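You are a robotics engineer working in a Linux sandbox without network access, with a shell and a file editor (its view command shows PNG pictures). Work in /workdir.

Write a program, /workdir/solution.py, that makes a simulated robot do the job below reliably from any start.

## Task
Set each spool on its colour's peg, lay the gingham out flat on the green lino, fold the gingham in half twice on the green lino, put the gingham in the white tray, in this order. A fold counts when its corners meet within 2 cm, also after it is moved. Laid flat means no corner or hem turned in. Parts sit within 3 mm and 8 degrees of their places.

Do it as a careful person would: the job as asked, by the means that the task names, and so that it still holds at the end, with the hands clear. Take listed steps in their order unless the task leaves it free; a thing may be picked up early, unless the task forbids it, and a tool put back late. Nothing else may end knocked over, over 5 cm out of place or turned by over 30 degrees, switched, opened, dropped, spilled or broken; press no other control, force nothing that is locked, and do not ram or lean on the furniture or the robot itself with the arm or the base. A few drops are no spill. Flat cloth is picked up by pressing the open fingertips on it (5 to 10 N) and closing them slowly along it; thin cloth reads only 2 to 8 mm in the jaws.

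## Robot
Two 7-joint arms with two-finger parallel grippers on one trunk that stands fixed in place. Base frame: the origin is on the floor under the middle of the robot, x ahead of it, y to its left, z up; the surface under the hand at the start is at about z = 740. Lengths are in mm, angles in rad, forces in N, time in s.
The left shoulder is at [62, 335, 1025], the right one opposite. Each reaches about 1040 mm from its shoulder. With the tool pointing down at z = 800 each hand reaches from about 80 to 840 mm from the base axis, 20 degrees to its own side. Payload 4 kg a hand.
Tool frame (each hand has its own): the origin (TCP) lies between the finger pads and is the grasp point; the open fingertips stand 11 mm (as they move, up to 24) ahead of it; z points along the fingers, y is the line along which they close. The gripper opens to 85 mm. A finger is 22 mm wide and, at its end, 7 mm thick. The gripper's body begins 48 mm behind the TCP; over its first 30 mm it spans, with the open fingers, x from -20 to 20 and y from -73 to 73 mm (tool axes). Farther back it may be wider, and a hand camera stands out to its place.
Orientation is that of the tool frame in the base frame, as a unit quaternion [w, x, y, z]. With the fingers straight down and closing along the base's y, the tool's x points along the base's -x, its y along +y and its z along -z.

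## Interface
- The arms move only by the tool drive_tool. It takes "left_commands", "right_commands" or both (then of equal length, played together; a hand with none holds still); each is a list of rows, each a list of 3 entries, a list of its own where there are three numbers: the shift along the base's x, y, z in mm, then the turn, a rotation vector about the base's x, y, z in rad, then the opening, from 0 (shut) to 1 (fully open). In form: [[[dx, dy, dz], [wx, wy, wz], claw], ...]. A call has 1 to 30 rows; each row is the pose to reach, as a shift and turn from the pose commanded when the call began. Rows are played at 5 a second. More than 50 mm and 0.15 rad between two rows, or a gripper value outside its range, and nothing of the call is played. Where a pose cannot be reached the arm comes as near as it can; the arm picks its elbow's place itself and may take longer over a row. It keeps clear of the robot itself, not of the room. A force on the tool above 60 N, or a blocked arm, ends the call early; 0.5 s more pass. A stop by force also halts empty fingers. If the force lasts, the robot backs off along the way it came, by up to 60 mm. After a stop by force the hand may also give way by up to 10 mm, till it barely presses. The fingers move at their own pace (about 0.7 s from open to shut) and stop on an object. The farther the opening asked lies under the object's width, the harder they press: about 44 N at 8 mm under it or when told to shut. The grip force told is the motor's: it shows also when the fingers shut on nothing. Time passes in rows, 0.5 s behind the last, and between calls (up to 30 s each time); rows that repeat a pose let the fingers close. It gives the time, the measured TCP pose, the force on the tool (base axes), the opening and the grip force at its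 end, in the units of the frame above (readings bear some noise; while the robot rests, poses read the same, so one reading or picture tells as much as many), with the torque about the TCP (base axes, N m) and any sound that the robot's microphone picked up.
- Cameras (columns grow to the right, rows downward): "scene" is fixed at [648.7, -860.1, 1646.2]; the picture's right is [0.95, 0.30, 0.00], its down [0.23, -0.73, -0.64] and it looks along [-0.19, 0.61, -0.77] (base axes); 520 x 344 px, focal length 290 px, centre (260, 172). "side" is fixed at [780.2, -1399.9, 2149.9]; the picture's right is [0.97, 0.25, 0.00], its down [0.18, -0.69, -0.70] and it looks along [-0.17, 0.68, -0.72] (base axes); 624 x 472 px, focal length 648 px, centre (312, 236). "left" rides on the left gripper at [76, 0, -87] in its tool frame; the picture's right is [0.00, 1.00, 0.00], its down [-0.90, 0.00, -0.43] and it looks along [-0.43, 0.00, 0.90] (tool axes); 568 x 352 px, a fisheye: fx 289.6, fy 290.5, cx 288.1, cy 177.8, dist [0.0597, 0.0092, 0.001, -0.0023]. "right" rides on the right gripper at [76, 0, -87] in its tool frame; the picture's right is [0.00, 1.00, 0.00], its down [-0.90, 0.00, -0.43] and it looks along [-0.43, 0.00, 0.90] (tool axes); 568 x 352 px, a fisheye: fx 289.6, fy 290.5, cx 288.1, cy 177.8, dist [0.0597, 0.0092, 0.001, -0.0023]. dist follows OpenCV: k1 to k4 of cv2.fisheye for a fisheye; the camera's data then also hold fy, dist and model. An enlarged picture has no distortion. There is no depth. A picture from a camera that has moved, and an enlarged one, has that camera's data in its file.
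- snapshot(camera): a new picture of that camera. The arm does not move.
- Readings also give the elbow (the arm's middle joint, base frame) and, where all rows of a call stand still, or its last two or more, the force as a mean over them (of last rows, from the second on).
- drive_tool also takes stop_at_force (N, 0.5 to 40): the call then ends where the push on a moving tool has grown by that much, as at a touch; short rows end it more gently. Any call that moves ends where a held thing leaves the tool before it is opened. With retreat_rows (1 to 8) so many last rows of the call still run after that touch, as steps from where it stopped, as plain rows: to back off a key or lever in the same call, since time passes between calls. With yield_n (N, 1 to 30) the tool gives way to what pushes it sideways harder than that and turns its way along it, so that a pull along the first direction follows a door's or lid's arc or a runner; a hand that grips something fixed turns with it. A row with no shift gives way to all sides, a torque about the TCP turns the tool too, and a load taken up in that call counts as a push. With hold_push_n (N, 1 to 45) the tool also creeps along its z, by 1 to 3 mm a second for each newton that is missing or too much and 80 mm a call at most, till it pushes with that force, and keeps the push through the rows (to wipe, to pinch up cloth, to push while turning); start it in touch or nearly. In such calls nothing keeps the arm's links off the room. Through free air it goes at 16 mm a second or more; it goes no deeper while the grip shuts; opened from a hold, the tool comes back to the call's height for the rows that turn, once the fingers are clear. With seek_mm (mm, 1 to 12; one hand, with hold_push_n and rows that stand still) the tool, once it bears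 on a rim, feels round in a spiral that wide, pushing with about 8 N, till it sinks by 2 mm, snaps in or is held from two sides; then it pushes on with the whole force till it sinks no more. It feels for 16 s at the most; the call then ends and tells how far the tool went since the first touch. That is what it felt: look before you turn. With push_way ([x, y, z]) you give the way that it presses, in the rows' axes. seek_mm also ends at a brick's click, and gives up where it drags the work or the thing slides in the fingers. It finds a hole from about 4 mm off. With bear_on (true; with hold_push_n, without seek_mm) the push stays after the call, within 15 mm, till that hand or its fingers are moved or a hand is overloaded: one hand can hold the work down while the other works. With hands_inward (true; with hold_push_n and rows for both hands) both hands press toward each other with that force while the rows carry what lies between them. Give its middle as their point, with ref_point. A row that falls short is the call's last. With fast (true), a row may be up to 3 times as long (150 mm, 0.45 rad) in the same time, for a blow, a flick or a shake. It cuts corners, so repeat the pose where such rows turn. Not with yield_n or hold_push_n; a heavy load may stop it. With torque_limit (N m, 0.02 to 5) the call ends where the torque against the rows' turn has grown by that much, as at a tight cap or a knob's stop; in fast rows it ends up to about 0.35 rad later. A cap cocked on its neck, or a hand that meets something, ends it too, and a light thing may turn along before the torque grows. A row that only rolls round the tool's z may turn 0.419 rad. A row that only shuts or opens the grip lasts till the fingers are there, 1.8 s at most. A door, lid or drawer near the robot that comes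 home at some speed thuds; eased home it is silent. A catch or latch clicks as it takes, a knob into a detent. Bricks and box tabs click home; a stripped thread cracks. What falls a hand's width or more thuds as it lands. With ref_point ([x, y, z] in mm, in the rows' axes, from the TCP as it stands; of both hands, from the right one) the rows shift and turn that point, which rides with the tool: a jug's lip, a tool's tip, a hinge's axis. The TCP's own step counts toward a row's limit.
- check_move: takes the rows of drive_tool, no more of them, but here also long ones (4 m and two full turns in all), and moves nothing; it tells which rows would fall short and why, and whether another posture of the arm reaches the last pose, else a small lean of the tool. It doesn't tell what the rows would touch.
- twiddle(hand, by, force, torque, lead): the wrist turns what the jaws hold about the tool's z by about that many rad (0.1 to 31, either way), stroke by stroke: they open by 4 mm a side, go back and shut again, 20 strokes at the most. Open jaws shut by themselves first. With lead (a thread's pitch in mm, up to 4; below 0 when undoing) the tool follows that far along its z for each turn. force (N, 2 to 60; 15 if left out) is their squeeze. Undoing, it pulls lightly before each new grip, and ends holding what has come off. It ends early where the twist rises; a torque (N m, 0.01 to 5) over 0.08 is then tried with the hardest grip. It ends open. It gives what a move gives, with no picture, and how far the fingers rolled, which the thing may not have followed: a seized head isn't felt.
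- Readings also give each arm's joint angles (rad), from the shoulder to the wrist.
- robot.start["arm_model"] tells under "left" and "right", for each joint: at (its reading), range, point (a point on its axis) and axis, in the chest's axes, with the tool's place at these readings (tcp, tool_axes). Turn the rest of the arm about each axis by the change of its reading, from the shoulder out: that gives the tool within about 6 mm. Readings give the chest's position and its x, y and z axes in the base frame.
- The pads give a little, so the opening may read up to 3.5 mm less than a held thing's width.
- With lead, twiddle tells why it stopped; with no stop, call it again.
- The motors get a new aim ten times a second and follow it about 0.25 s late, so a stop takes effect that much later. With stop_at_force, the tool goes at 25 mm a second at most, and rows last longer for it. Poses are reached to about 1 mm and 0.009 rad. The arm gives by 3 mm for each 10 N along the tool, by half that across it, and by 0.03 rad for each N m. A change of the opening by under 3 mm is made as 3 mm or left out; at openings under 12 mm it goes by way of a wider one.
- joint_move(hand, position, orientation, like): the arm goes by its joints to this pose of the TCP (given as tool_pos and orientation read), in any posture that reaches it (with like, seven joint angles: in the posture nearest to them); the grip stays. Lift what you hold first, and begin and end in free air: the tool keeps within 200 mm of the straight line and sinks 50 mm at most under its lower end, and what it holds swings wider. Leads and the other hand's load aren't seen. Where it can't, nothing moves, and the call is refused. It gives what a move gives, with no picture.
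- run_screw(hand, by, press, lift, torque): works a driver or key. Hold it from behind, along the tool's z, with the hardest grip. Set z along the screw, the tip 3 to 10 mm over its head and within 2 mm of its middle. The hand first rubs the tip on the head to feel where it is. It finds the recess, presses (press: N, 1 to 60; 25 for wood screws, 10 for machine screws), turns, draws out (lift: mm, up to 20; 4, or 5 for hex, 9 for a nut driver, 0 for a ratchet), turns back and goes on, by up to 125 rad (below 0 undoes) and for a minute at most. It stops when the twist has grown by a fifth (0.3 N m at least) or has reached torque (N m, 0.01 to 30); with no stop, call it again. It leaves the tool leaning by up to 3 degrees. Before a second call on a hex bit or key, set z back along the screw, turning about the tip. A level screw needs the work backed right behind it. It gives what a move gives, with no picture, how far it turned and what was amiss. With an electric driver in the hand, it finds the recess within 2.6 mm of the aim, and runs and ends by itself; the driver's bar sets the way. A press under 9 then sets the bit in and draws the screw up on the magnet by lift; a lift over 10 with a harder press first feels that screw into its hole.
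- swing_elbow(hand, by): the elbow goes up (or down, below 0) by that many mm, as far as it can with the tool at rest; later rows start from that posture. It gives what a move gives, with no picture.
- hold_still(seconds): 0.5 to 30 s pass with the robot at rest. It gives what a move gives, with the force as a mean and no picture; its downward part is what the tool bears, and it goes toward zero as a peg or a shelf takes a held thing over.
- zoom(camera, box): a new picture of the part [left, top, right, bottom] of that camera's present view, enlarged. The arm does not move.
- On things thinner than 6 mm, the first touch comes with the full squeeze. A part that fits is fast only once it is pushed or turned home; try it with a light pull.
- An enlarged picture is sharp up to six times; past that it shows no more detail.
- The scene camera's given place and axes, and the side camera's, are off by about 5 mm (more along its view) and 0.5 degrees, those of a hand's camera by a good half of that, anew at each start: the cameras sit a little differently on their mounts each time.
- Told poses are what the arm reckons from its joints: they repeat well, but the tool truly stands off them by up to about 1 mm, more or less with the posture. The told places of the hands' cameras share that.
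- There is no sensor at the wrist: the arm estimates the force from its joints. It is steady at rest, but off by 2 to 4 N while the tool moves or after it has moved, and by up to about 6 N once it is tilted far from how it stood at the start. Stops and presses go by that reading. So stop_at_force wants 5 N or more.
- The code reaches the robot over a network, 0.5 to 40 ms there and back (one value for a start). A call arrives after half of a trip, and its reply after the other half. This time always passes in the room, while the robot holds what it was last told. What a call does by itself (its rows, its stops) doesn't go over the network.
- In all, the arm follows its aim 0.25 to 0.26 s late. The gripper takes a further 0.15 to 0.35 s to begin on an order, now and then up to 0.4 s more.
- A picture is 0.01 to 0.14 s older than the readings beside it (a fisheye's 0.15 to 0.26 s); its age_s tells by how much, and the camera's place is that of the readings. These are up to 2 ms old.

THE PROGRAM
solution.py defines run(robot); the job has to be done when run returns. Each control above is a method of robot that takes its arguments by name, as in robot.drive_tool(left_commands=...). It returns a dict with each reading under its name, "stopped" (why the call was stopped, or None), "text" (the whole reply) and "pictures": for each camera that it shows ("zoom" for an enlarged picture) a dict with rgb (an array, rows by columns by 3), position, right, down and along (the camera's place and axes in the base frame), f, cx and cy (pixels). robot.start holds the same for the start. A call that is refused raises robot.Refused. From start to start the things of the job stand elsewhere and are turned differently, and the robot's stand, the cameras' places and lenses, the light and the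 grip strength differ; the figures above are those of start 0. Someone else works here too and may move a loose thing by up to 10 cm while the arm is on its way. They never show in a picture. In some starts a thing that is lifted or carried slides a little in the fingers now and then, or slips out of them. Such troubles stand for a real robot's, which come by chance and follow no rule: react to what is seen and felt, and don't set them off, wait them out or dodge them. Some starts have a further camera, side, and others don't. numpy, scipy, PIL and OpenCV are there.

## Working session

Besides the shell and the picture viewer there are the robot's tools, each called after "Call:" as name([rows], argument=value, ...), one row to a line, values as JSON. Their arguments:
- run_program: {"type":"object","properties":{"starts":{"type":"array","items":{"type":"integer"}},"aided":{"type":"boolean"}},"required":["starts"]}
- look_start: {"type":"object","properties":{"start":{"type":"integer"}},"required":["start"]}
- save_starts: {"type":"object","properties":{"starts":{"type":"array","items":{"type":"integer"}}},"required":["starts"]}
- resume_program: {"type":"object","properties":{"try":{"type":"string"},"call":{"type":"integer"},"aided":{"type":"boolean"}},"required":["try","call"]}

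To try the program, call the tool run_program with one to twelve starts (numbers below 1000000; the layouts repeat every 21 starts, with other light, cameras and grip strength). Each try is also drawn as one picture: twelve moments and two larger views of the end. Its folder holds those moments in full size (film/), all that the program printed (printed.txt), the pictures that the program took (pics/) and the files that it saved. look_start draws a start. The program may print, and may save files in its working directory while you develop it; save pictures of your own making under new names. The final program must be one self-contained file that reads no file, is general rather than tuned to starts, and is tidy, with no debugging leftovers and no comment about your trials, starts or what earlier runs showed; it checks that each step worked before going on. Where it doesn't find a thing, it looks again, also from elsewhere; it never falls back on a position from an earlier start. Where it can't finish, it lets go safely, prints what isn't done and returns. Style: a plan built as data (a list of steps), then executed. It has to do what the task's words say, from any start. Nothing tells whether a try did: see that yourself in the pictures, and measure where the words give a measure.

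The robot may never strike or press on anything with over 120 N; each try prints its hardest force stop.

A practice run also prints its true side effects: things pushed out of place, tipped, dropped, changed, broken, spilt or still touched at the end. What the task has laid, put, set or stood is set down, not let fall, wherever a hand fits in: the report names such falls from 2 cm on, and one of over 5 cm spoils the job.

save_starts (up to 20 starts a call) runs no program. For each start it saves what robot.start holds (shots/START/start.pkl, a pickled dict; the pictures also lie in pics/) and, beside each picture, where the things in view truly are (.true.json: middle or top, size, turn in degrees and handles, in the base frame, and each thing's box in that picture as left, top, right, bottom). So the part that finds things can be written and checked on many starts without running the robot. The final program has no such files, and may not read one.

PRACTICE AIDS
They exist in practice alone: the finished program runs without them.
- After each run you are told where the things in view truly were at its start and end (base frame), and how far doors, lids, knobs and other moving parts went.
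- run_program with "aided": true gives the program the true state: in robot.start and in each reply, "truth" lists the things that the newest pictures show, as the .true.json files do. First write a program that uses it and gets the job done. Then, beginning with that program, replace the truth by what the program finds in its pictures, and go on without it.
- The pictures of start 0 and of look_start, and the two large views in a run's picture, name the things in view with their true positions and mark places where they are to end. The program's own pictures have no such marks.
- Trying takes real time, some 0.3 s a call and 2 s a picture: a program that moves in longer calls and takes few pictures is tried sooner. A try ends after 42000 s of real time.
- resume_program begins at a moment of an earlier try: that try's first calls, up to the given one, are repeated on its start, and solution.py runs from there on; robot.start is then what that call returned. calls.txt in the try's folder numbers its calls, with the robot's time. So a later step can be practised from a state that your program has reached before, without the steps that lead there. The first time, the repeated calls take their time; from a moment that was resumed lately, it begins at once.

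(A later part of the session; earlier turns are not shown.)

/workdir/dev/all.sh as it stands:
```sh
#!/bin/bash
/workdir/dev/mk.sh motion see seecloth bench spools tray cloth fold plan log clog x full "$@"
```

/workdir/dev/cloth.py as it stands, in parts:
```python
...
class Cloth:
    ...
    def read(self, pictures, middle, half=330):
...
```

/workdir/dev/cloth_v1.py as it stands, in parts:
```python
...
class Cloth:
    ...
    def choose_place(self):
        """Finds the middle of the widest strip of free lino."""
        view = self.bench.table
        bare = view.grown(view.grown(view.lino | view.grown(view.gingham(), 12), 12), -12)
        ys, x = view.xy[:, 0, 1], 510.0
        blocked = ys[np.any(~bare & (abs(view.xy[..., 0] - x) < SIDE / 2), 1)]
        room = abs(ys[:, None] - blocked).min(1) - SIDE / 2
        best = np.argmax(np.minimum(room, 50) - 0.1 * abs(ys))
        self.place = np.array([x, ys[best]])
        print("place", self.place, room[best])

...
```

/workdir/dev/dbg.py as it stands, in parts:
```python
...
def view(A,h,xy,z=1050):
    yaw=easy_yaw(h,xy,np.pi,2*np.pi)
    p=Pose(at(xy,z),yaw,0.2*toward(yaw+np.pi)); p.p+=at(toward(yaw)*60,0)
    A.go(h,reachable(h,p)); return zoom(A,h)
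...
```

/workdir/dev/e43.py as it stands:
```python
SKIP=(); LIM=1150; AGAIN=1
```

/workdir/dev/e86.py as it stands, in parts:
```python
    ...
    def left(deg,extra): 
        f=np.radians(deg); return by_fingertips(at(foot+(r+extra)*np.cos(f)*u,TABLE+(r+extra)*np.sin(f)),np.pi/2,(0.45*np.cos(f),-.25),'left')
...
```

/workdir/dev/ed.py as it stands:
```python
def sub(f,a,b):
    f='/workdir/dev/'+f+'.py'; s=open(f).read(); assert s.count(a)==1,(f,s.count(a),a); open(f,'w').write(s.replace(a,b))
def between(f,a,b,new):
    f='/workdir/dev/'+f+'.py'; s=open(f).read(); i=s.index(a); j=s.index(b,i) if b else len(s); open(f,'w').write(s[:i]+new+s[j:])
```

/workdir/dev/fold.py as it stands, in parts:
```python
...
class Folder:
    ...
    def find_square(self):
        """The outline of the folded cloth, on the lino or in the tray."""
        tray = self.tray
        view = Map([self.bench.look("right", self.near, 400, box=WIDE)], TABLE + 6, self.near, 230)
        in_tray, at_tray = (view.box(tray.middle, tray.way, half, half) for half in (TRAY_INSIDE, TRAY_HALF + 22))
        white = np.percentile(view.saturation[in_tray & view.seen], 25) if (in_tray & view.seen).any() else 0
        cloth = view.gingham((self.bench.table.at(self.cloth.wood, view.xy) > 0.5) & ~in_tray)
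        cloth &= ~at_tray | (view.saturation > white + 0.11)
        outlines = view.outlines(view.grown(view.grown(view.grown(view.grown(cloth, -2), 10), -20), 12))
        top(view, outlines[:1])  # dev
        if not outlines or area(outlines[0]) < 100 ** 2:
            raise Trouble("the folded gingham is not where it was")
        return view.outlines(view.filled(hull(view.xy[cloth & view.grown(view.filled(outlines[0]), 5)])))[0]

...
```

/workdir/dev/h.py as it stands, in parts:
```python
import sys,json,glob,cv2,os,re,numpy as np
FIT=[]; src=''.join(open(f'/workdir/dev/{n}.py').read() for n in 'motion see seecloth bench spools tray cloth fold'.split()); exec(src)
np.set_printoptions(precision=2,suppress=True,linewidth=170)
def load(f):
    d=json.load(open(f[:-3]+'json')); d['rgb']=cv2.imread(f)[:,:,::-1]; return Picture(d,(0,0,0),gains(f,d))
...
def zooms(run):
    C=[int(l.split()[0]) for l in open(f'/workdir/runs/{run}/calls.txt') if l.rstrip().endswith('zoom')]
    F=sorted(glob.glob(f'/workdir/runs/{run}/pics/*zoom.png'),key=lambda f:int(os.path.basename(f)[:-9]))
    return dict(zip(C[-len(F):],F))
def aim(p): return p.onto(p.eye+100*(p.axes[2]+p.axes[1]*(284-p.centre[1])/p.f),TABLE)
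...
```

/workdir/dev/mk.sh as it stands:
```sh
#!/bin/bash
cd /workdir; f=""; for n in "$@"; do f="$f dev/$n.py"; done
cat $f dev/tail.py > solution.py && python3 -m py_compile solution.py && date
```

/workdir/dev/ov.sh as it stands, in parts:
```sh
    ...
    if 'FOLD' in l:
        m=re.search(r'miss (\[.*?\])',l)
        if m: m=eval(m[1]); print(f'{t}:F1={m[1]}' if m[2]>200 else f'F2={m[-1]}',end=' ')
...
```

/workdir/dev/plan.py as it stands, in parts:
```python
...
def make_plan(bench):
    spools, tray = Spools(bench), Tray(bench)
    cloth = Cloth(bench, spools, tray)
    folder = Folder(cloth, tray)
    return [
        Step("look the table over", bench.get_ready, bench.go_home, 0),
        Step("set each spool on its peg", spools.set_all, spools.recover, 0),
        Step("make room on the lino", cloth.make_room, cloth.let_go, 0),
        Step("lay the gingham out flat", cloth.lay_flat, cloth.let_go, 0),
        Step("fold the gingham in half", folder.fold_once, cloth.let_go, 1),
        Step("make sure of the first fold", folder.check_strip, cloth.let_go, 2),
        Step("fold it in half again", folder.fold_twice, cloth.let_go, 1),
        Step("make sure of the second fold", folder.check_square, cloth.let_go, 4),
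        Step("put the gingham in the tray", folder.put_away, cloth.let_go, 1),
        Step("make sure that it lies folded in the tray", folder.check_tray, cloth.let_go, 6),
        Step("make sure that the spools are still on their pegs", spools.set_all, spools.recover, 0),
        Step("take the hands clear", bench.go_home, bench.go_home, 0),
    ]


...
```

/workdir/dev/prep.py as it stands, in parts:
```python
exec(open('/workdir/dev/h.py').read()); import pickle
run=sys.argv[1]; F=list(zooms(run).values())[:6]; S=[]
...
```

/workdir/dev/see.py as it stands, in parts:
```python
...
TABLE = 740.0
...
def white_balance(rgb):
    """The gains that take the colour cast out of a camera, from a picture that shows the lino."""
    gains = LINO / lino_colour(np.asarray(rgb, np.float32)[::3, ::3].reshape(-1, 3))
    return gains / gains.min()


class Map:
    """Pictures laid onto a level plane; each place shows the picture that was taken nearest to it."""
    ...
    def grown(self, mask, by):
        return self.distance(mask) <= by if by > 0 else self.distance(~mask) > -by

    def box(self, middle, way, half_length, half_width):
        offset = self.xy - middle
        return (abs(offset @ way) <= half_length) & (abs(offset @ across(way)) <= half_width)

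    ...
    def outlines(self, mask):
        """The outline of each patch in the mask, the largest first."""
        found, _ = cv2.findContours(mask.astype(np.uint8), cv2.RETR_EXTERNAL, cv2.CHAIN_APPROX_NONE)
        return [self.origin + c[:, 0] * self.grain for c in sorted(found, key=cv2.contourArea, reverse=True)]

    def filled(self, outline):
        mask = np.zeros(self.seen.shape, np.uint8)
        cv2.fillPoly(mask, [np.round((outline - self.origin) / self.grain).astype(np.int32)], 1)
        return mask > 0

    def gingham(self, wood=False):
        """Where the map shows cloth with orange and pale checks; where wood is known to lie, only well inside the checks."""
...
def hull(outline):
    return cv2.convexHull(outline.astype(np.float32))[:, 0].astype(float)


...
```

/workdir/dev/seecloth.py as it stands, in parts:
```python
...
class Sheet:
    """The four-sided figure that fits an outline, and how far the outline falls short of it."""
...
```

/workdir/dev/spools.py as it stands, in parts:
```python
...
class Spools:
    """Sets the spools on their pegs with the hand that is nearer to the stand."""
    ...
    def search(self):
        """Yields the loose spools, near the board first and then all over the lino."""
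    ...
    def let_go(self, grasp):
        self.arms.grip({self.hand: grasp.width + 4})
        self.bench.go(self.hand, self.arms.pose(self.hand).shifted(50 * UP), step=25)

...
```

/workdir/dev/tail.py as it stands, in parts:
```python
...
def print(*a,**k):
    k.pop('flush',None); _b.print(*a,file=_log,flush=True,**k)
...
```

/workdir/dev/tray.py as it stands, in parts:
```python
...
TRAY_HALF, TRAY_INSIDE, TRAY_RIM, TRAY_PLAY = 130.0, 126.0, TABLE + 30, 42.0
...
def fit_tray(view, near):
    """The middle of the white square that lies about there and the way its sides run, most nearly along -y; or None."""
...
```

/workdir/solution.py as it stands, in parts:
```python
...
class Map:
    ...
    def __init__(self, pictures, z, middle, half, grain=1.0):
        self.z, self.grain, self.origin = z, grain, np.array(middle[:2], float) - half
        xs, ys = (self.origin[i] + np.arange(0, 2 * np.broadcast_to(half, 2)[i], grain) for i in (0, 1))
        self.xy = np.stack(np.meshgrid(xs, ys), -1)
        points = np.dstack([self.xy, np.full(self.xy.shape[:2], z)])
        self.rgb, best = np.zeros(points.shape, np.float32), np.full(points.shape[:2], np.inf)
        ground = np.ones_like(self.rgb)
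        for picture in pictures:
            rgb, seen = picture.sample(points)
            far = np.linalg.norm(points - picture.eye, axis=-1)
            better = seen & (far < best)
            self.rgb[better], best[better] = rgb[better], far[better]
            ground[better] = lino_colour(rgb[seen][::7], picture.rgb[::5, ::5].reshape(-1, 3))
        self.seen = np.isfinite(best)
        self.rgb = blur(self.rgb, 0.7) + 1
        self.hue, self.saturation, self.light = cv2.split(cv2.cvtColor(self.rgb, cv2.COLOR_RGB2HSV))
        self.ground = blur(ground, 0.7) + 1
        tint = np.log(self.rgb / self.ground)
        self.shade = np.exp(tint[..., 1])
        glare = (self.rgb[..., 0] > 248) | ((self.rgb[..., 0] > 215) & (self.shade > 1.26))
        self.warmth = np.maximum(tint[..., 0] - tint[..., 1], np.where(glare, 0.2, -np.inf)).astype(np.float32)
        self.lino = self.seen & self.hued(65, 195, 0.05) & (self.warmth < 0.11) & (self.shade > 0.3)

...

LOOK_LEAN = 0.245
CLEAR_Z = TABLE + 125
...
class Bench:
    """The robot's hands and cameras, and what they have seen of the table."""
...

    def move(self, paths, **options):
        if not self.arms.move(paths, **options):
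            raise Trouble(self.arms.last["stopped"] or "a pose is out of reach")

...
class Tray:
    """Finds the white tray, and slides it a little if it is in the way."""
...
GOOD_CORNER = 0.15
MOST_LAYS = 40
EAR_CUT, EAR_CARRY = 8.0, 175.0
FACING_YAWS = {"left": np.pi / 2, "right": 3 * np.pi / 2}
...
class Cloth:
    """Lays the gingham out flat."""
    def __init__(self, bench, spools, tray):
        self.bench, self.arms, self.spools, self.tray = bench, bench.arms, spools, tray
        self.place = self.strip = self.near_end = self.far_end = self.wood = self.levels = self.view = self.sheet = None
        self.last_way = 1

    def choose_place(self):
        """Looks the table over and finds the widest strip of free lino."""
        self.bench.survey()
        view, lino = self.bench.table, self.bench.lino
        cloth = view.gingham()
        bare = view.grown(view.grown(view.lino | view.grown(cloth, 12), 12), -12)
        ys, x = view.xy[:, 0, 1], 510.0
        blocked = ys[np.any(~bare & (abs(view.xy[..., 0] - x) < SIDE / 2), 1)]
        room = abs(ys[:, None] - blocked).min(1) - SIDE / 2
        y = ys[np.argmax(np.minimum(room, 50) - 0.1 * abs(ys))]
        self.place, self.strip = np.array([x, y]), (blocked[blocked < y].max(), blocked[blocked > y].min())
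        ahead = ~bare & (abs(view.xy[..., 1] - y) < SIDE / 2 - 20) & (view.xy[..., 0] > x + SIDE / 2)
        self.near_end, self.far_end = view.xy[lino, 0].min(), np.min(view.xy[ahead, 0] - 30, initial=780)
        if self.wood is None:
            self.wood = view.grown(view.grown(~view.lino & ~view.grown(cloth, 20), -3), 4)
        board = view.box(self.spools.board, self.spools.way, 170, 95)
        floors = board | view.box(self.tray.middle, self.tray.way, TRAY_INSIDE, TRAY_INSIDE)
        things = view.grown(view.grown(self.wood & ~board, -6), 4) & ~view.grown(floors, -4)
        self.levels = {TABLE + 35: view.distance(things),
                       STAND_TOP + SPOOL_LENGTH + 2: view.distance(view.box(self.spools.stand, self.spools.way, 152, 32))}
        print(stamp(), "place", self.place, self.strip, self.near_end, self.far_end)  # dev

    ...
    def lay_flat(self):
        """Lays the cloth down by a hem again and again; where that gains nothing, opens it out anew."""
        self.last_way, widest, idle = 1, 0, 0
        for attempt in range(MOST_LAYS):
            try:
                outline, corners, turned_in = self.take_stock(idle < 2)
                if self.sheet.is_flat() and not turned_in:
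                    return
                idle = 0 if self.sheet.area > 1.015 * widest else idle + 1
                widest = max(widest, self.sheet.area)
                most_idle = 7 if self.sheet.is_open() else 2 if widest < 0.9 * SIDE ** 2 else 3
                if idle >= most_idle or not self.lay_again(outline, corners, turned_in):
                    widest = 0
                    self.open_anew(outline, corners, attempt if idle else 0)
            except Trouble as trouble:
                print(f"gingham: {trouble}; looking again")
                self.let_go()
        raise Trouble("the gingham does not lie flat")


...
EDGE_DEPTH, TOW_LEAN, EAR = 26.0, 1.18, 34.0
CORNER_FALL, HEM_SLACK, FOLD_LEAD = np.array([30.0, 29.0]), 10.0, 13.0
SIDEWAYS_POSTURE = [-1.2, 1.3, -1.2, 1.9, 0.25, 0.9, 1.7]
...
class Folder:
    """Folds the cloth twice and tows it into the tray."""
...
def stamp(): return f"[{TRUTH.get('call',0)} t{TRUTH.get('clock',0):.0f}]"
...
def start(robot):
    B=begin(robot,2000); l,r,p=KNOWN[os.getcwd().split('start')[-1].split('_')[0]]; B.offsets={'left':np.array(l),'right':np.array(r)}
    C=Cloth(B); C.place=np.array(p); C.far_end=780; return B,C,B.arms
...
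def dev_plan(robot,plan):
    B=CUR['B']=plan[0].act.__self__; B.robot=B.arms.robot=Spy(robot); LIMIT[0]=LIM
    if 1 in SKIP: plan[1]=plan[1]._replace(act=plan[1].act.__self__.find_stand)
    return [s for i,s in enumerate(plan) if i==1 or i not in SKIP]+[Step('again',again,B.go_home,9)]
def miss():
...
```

View /workdir/view/m.png

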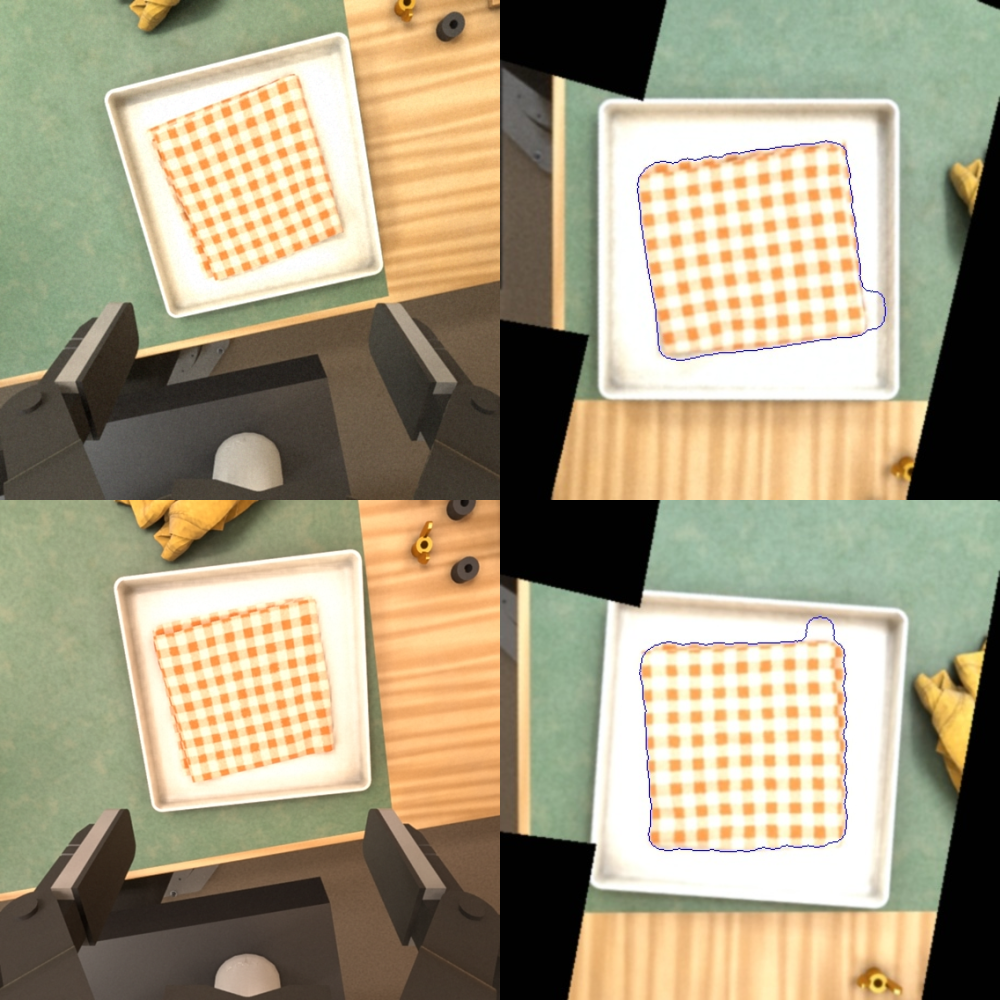

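```bash
cd /workdir && cat > dev/t15.py <<'EOF'
exec(open('/workdir/dev/h.py').read())
import types
T=[]
for f in sorted(glob.glob('/workdir/runs/2[23]7_*/log.txt')):
    run=f.split('/')[-2]; L=open(f).read().split('\n'); Z=zooms(run); g=white_balance(cv2.imread(list(Z.values())[1])[:,:,::-1]); gains=lambda f,d:g
    for i,l in enumerate(L):
        if 'FOLD u' in l and 'folded in the tray' in L[i-1]:
            c=int(l[1:].split()[0]); p=load(Z[c]); q=load(Z[max(k for k in Z if k<c)]); a=aim(q)
            tr=fit_tray(Map([q],TRAY_RIM,a,290),a); near=np.array(eval(l[l.index('[['):l.index(']]')+2])).mean(0)[:2]
            v=Map([p],TABLE+6,tr[0],230); it=v.box(*tr,TRAY_INSIDE,TRAY_INSIDE)&v.seen; at_tray=v.box(*tr,152,152)
            white=np.percentile(v.saturation[it],25); core=v.filled(hull(v.xy[it&(v.saturation>0.45)])); rest=it&~v.grown(core,14)
            out=[]
            for th in (white+.11,max(white+.11,.16),max(white+.11,.19)):
                cloth=v.gingham(~it)&(~at_tray|(v.saturation>th)); o=v.outlines(v.grown(v.grown(v.grown(v.grown(cloth,-2),10),-20),12))
                s=Sheet(v.outlines(v.filled(hull(v.xy[cloth&v.grown(v.filled(o[0]),5)])))[0]); out.append((np.round(s.sides).astype(int).tolist(),round(s.flaw)))
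            print(run[-3:],'white %.2f shade %.2f cloth'%(white,np.percentile(v.saturation[rest],99.5)),np.percentile(v.saturation[core],[12,50,88]),*out,re.search(r'miss (\[.*?\])',l)[1][-3:-1])
EOF
python3 dev/t15.py
```

```text
160 white 0.12 shade 0.27 cloth [0.19 0.35 0.66] ([183, 190, 194, 193], 12) ([183, 190, 194, 193], 12) ([183, 190, 194, 193], 12) 41
162 white 0.01 shade 0.23 cloth [0.03 0.23 0.58] ([219, 185, 198, 186], 10) ([193, 183, 198, 182], 10) ([192, 183, 197, 181], 9) 13
163 white 0.13 shade 0.26 cloth [0.21 0.36 0.63] ([188, 180, 193, 180], 6) ([188, 180, 193, 180], 6) ([188, 180, 193, 180], 6)  9
166 white 0.11 shade 0.27 cloth [0.19 0.35 0.66] ([190, 186, 188, 185], 7) ([190, 186, 188, 185], 7) ([190, 186, 188, 185], 7) 19
167 white 0.00 shade 0.23 cloth [0.01 0.18 0.56] ([184, 220, 193, 191], 13) ([183, 193, 190, 192], 9) ([182, 191, 190, 190], 9) 14
173 white 0.09 shade 0.28 cloth [0.13 0.32 0.66] ([194, 180, 197, 187], 9) ([194, 180, 197, 187], 9) ([194, 180, 197, 187], 9) 11
173 white 0.11 shade 0.28 cloth [0.15 0.34 0.67] ([190, 184, 202, 184], 14) ([190, 184, 202, 184], 14) ([190, 184, 202, 184], 14) 20
179 white 0.09 shade 0.28 cloth [0.15 0.31 0.62] ([180, 190, 184, 192], 6) ([180, 190, 184, 192], 6) ([180, 190, 184, 192], 6) 10
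```

```bash
cd /workdir && python3 - <<'EOF'
exec(open('dev/ed.py').read())
sub('fold','view.saturation > white + 0.11','view.saturation > max(white + 0.12, 0.2)')
EOF
cat dev/sq.py | head -30; python3 dev/sq.py '237_*' 2>&1 | cut -c1-200 | head -50
```

```text
import sys,glob,re,cv2,numpy as np,os
def turn(f):
    im=cv2.imread(f).astype(int); m=(im[...,0]-np.maximum(im[...,1],im[...,2]))>35
    ys,xs=np.nonzero(m); P=np.c_[xs,im.shape[0]-ys].astype(np.float32)
    a=cv2.minAreaRect(P)[2]; return (a+45)%90-45
for d in sys.argv[1:]:
    L=open(d+'/log.txt').read().split('\n'); order=None; print('==',d)
    for l in L:
        m=re.match(r'\[(\d+) t\d+\] (FOLD|laid \[|fold taken 20|pinched K|K seen|hem level|K\+ seen).*(\[\[\d.*\]\])',l)
        if not m: continue
        T=np.array(eval(m[3]),float)
        small=np.ptp(T[:,1])<100
        if m[2]=='FOLD' and not small: continue
        if m[2]!='FOLD' and m[2]!='laid [' and small: continue
        if m[2] in('K seen','hem level','K+ seen'): continue
        if m[2]=='fold taken 20':
            o=np.argsort(T[:,1]); lo=sorted(o[:2],key=lambda i:T[i,2]); hi=sorted(o[2:],key=lambda i:T[i,2])
            bp,tp=hi; bm=[i for i in lo if (i-bp)%2==1][0]; tm=[i for i in lo if i!=bm][0]; order=[bp,tp,tm,bm]
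            print(' strip T+-B+',(T[tp]-T[bp]).astype(int),' T- -B-',(T[tm]-T[bm]).astype(int)); continue
        if order is None: continue
        if m[2]!='FOLD': print('  ',m[2],'T- -B-',(T[order[2]]-T[order[3]]).astype(int)); continue
        f=f'{d}/t{int(m[1]):03d}.jpg'
        if not os.path.exists(f): continue
        a=np.radians(turn(f)); R=np.array([[np.cos(a),np.sin(a)],[-np.sin(a),np.cos(a)]])
        D=(T[order][:,:2]-T[order[0],:2])@R.T
        print('  ',m[1],'turn %3d'%np.degrees(a),*[f'{n}({int(round(u))},{int(round(v))},z{int(z)-740})' for n,(u,v),z in list(zip(('B+','T+','T-','B-'),D,T[order][:,2]))[1:]])
Traceback (most recent call last):
  File "/workdir/dev/sq.py", line 7, in <module>
    L=open(d+'/log.txt').read().split('\n'); order=None; print('==',d)
      ~~~~^^^^^^^^^^^^^^
FileNotFoundError: [Errno 2] No such file or directory: '237_*/log.txt'
```

```bash
cd /workdir && python3 dev/sq.py runs/237_* 2>&1 | grep -v "laid \[" | cut -c1-200 | head -60; grep -h "FOLD u" runs/237_*/log.txt | sed 's/ [lr]\[.*//; s/ \[\[.*//' | awk '{print}' | cut -c1-110
```

```text
== runs/237_start160
 strip T+-B+ [-1 -1  9]  T- -B- [-2 14 17]
   pinched K T- -B- [-10  22  15]
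   336 turn   0 T+(-1,-1,z10) T-(-40,-19,z11) B-(-8,-9,z7)
   371 turn   9 T+(-1,-2,z16) T-(-40,-11,z9) B-(-17,-4,z15)
== runs/237_start161
== runs/237_start162
 strip T+-B+ [3 4 1]  T- -B- [2 3 0]
   pinched K T- -B- [1 4 4]
   469 turn   1 T+(3,3,z3) T-(-7,-6,z5) B-(0,-7,z8)
   503 turn   7 T+(4,1,z8) T-(-8,-1,z9) B-(-2,-6,z11)
== runs/237_start163
 strip T+-B+ [5 2 1]  T- -B- [0 6 3]
   pinched K T- -B- [1 6 3]
   414 turn  -3 T+(5,2,z2) T-(-4,-2,z5) B-(0,-1,z9)
   449 turn   2 T+(5,1,z6) T-(-2,2,z9) B-(-2,3,z12)
 strip T+-B+ [2 1 1]  T- -B- [0 5 4]
   pinched K T- -B- [1 6 2]
== runs/237_start164
== runs/237_start165
== runs/237_start166
 strip T+-B+ [ 1 -1  8]  T- -B- [5 4 3]
   pinched K T- -B- [2 1 3]
   291 turn   3 T+(1,-1,z2) T-(-4,10,z1) B-(-3,7,z2)
   326 turn   5 T+(2,0,z6) T-(0,19,z5) B-(1,17,z7)
== runs/237_start167
 strip T+-B+ [-2  8  0]  T- -B- [-4  0 -1]
   pinched K T- -B- [-3  1 -5]
   432 turn   0 T+(-2,8,z1) T-(-7,-2,z9) B-(-13,1,z7)
   467 turn   3 T+(-2,4,z5) T-(-10,3,z13) B-(-12,4,z12)
== runs/237_start168
== runs/237_start173
 strip T+-B+ [5 1 0]  T- -B- [3 7 0]
   pinched K T- -B- [1 7 0]
   310 turn   1 T+(4,1,z2) T-(-3,-4,z7) B-(1,-3,z8)
   345 turn  10 T+(4,-1,z6) T-(-6,0,z11) B-(-2,-2,z12)
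 strip T+-B+ [-5  5  1]  T- -B- [-3 -2  0]
   pinched K T- -B- [-3 -4 -4]
   510 turn   0 T+(-4,4,z2) T-(-8,1,z10) B-(-13,-1,z9)
   545 turn  10 T+(-3,2,z5) T-(-11,0,z16) B-(-18,4,z15)
== runs/237_start178
== runs/237_start179
 strip T+-B+ [2 1 3]  T- -B- [7 1 1]
   pinched K T- -B- [2 2 1]
   440 turn   2 T+(2,1,z4) T-(-6,-1,z6) B-(-1,-3,z5)
   474 turn   2 T+(2,0,z8) T-(-8,0,z10) B-(-5,-5,z10)
[302 t513] FOLD u [0.7 4.3] v [3.1 9.3] flaw 8.3 miss [9, 22, 363, 365, 377, 378]
[336 t591] FOLD u [8.5 9. ] v [6.7 6.1] flaw 5.9 miss [9, 11, 13, 34, 43, 45]
[371 t658] FOLD u [ 4.8 16.8] v [6.1 3.7] flaw 12.7 miss [11, 16, 20, 24, 40, 41]
[435 t752] FOLD u [4.6 3.1] v [0.9 6.5] flaw 6.2 miss [3, 6, 353, 355, 358, 360]
[469 t822] FOLD u [8.7 5. ] v [4.4 4.8] flaw 5.1 miss [5, 8, 10, 10, 12, 14]
[503 t884] FOLD u [31.1 10.1] v [6.6 5.5] flaw 9.7 miss [5, 8, 9, 9, 10, 13]
[380 t694] FOLD u [2.7 4.5] v [-4.2  6.3] flaw 6.9 miss [5, 7, 353, 355, 359, 361]
[414 t763] FOLD u [8.5 4.5] v [8.2 0.9] flaw 6.6 miss [5, 6, 6, 8, 9, 10]
[449 t828] FOLD u [1.3 6. ] v [2.8 2.7] flaw 6.7 miss [3, 5, 5, 8, 8, 9]
[595 t1120] FOLD u [0.5 5.1] v [2.7 6.9] flaw 13.6 miss [2, 6, 374, 375, 379, 380]
[257 t441] FOLD u [2.8 3.3] v [2.6 4.8] flaw 5.4 miss [7, 8, 354, 355, 358, 359]
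[291 t514] FOLD u [10.7  3. ] v [1.8 8.7] flaw 7.3 miss [2, 4, 8, 9, 11, 13]
[326 t582] FOLD u [3.2 2.3] v [9.5 9.9] flaw 6.8 miss [2, 3, 17, 17, 19, 19]
[398 t718] FOLD u [0.6 2.7] v [3.  7.4] flaw 8.1 miss [4, 8, 369, 370, 377, 378]
[432 t788] FOLD u [6.9 5.9] v [3.6 3.9] flaw 7.4 miss [7, 8, 11, 14, 14, 14]
[467 t855] FOLD u [ 5.2 14.3] v [ 2.5 31.6] flaw 11.7 miss [2, 4, 11, 12, 13, 14]
[276 t480] FOLD u [5.8 0.4] v [-1.3  7.1] flaw 7.6 miss [5, 8, 352, 353, 359, 360]
[310 t552] FOLD u [8.2 4.5] v [5.9 6. ] flaw 6.0 miss [4, 4, 8, 8, 8, 10]
[345 t622] FOLD u [6.5 9. ] v [9.5 2.6] flaw 9.4 miss [4, 4, 8, 9, 9, 11]
[476 t884] FOLD u [3.7 2.3] v [2.4 5.6] flaw 6.7 miss [4, 7, 352, 354, 357, 359]
[510 t955] FOLD u [9.  3.9] v [6.1 4.9] flaw 5.9 miss [5, 6, 9, 11, 12, 15]
[545 t1020] FOLD u [ 1.7 14.6] v [8.3 7.5] flaw 13.9 miss [3, 8, 14, 15, 18, 20]
[406 t768] FOLD u [1.5 3.1] v [0.5 7.1] flaw 4.2 miss [4, 8, 375, 376, 377, 378]
[440 t840] FOLD u [6.8 2.4] v [3.6 4.9] flaw 4.7 miss [4, 5, 5, 5, 8, 8]
[474 t901] FOLD u [2.4 6.9] v [5.5 3.5] flaw 6.1 miss [4, 6, 9, 9, 9, 10]
```

```bash
cd /workdir && cat > dev/plan.py <<'EOF'


# ---------------------------------------------------------------- the plan

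Step = collections.namedtuple("Step", "name act let_go steps_back tries")


def make_plan(bench):
    spools, tray = Spools(bench), Tray(bench)
    cloth = Cloth(bench, spools, tray)
    folder = Folder(cloth, tray)
    return [
        Step("look the table over", bench.get_ready, bench.go_home, 0, 3),
        Step("set each spool on its peg", spools.set_all, spools.recover, 0, 4),
        Step("make room on the lino", cloth.make_room, cloth.let_go, 0, 3),
        Step("lay the gingham out flat", cloth.lay_flat, cloth.let_go, 0, 8),
        Step("fold the gingham in half", folder.fold_once, cloth.let_go, 1, 6),
        Step("make sure of the first fold", folder.check_strip, cloth.let_go, 2, 6),
        Step("fold it in half again", folder.fold_twice, cloth.let_go, 1, 8),
        Step("make sure of the second fold", folder.check_square, cloth.let_go, 4, 6),
        Step("put the gingham in the tray", folder.put_away, cloth.let_go, 1, 8),
        Step("make sure that it lies folded in the tray", folder.check_tray, cloth.let_go, 6, 6),
        Step("make sure that the spools are still on their pegs", spools.set_all, spools.recover, 0, 3),
        Step("take the hands clear", bench.go_home, bench.go_home, 0, 2),
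    ]


def run(robot):
    bench = Bench(robot)
    plan, done, failures = make_plan(bench), 0, collections.Counter()
    plan = dev_plan(robot, plan)  # dev
    while done < len(plan):
        step = plan[done]
        try:
            print(stamp(), "==", step.name)  # dev
            step.act()
            done += 1
        except Exception as trouble:
            print(_tb.format_exc()[-500:]) if not isinstance(trouble, Trouble) else 0  # dev
            print(f"could not {step.name}: {trouble}")
            with contextlib.suppress(Trouble, robot.Refused):
                step.let_go()
            failures[step.name] += 1
            done -= step.steps_back
            if failures[step.name] >= step.tries or bench.is_late():
                print("not done:", "; ".join(left.name for left in plan[done:]))
                return
    print("the job is done")
EOF
python3 - <<'EOF'
exec(open('dev/ed.py').read())
sub('fold','np.array([30.0, 29.0])','np.array([25.0, 29.0])')
sub('bench','LOOK_LEAN = 0.245','TIME_ALLOWED = 2200.0\nLOOK_LEAN = 0.245')
sub('bench','    def move(self, paths, **options):','''    def is_late(self):
        return self.arms.last["clock"] - self.robot.start["clock"] > TIME_ALLOWED

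    def move(self, paths, **options):''')
sub('cloth','MOST_LAYS = 40\n','')
sub('cloth','''        self.last_way, widest, idle = 1, 0, 0
        for attempt in range(MOST_LAYS):
''','''        self.last_way, widest, idle, attempt = 1, 0, 0, 0
        while not self.bench.is_late():
            attempt += 1
''')
sub('full',"B.go_home,9)","B.go_home,9,99)")
EOF
grep -n "def set_all" -A42 dev/spools.py | cut -c1-150
cat > dev/final.py <<'EOF'
import re,ast
src=''.join(open(f'/workdir/dev/{n}.py').read() for n in 'motion see seecloth bench spools tray cloth fold plan'.split())
src=''.join(l for l in src.splitlines(True) if not l.rstrip().endswith('# dev'))
src='"""Sets the spools on their pegs, lays the gingham flat, folds it twice and puts it in the white tray."""\n'+re.sub(r'\n{4,}','\n\n\n',src)
open('/workdir/solution.py','w').write(src)
tree=ast.parse(src); import builtins
stores={n.id for n in ast.walk(tree) if isinstance(n,ast.Name) and isinstance(n.ctx,ast.Store)}|{n.name for n in ast.walk(tree) if isinstance(n,(ast.FunctionDef,ast.ClassDef))}|{n.arg for n in ast.walk(tree) if isinstance(n,ast.arg)}
loads={n.id for n in ast.walk(tree) if isinstance(n,ast.Name) and isinstance(n.ctx,ast.Load)}
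al={n.attr for n in ast.walk(tree) if isinstance(n,ast.Attribute) and isinstance(n.ctx,ast.Load)}; ast_={n.attr for n in ast.walk(tree) if isinstance(n,ast.Attribute) and isinstance(n.ctx,ast.Store)}
print('undefined',loads-stores-set(dir(builtins))); print('unused',stores-loads-al, ast_-al)
L=src.split('\n'); print(len(L),'lines; longest',max(map(len,L)),'; >130:',sum(len(l)>130 for l in L))
print([l.strip() for l in L if 'print(' in l or re.search(r'#(?! ---)',l)])
EOF
python3 dev/final.py
```

```text
307:    def set_all(self):
308-        self.bench.park(other(self.hand))
309-        if self.row:
310-            self.inspect()
311-        else:
312-            self.find_stand()
313-        for _ in range(len(COLOURS) + 7):
314-            if len(self.done) == len(COLOURS):
315-                return
316-            try:
317-                self.set_next()
318-                if len(self.done) < len(COLOURS):
319-                    continue
320-            except Trouble as trouble:
321-                print(f"spools: {trouble}; looking again")
322-                self.recover()
323-            self.inspect()
324-        if len(self.done) < len(COLOURS):
325-            raise Trouble("not on their pegs: " + ", ".join(c for c in COLOURS if c not in self.done))
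undefined {'np', 'cv2', 'trouble', 'contextlib', 'Rotation', 'itertools', 'collections'}
unused {'__init__', '_'} {'near_end', 'light'}
2010 lines; longest 145 ; >130: 14
['def footprint(self, view, margin=0.0):', 'things = (things | view.grown(cloth, -20)) & ~spool.footprint(view, 8) & self.bench.on_lino(view.xy, -12)', 'BOARD_TOP + SPOOL_LENGTH + 2: np.any([s.footprint(view) for s in others] + [things], 0),', 'STAND_TOP + SPOOL_LENGTH + 2: np.any([s.footprint(view) for s in others if s.z] + pegs, 0)}', 'return bench.free_place(view, spool.xy, allowed, spool.footprint(view, 20))', 'print(f"spools: {trouble}; looking again")', 'print(f"gingham: {trouble}; looking again")', 'print(f"could not {step.name}: {trouble}")', 'print("not done:", "; ".join(left.name for left in plan[done:]))', 'print("the job is done")']
```

```bash
cd /workdir && python3 - <<'EOF'
exec(open('dev/ed.py').read())
sub('cloth','self.place = self.strip = self.near_end = self.far_end','self.place = self.strip = self.far_end')
sub('cloth','self.near_end, self.far_end = view.xy[lino, 0].min(), np.min(','self.far_end = np.min(')
sub('cloth','view, lino = self.bench.table, self.bench.lino','view = self.bench.table')
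sub('cloth','self.strip, self.near_end, self.far_end)','self.strip, 0, self.far_end)')
sub('see','self.hue, self.saturation, self.light = cv2','self.hue, self.saturation, _ = cv2')
EOF
python3 dev/final.py | head -3; echo "SKIP=(); LIM=1400; AGAIN=0" > dev/e43.py; dev/all.sh e43
```

```text
undefined {'contextlib', 'collections', 'itertools', 'trouble', 'cv2', 'np', 'Rotation'}
unused {'__init__', '_'} set()
2010 lines; longest 145 ; >130: 14
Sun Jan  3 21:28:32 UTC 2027
```

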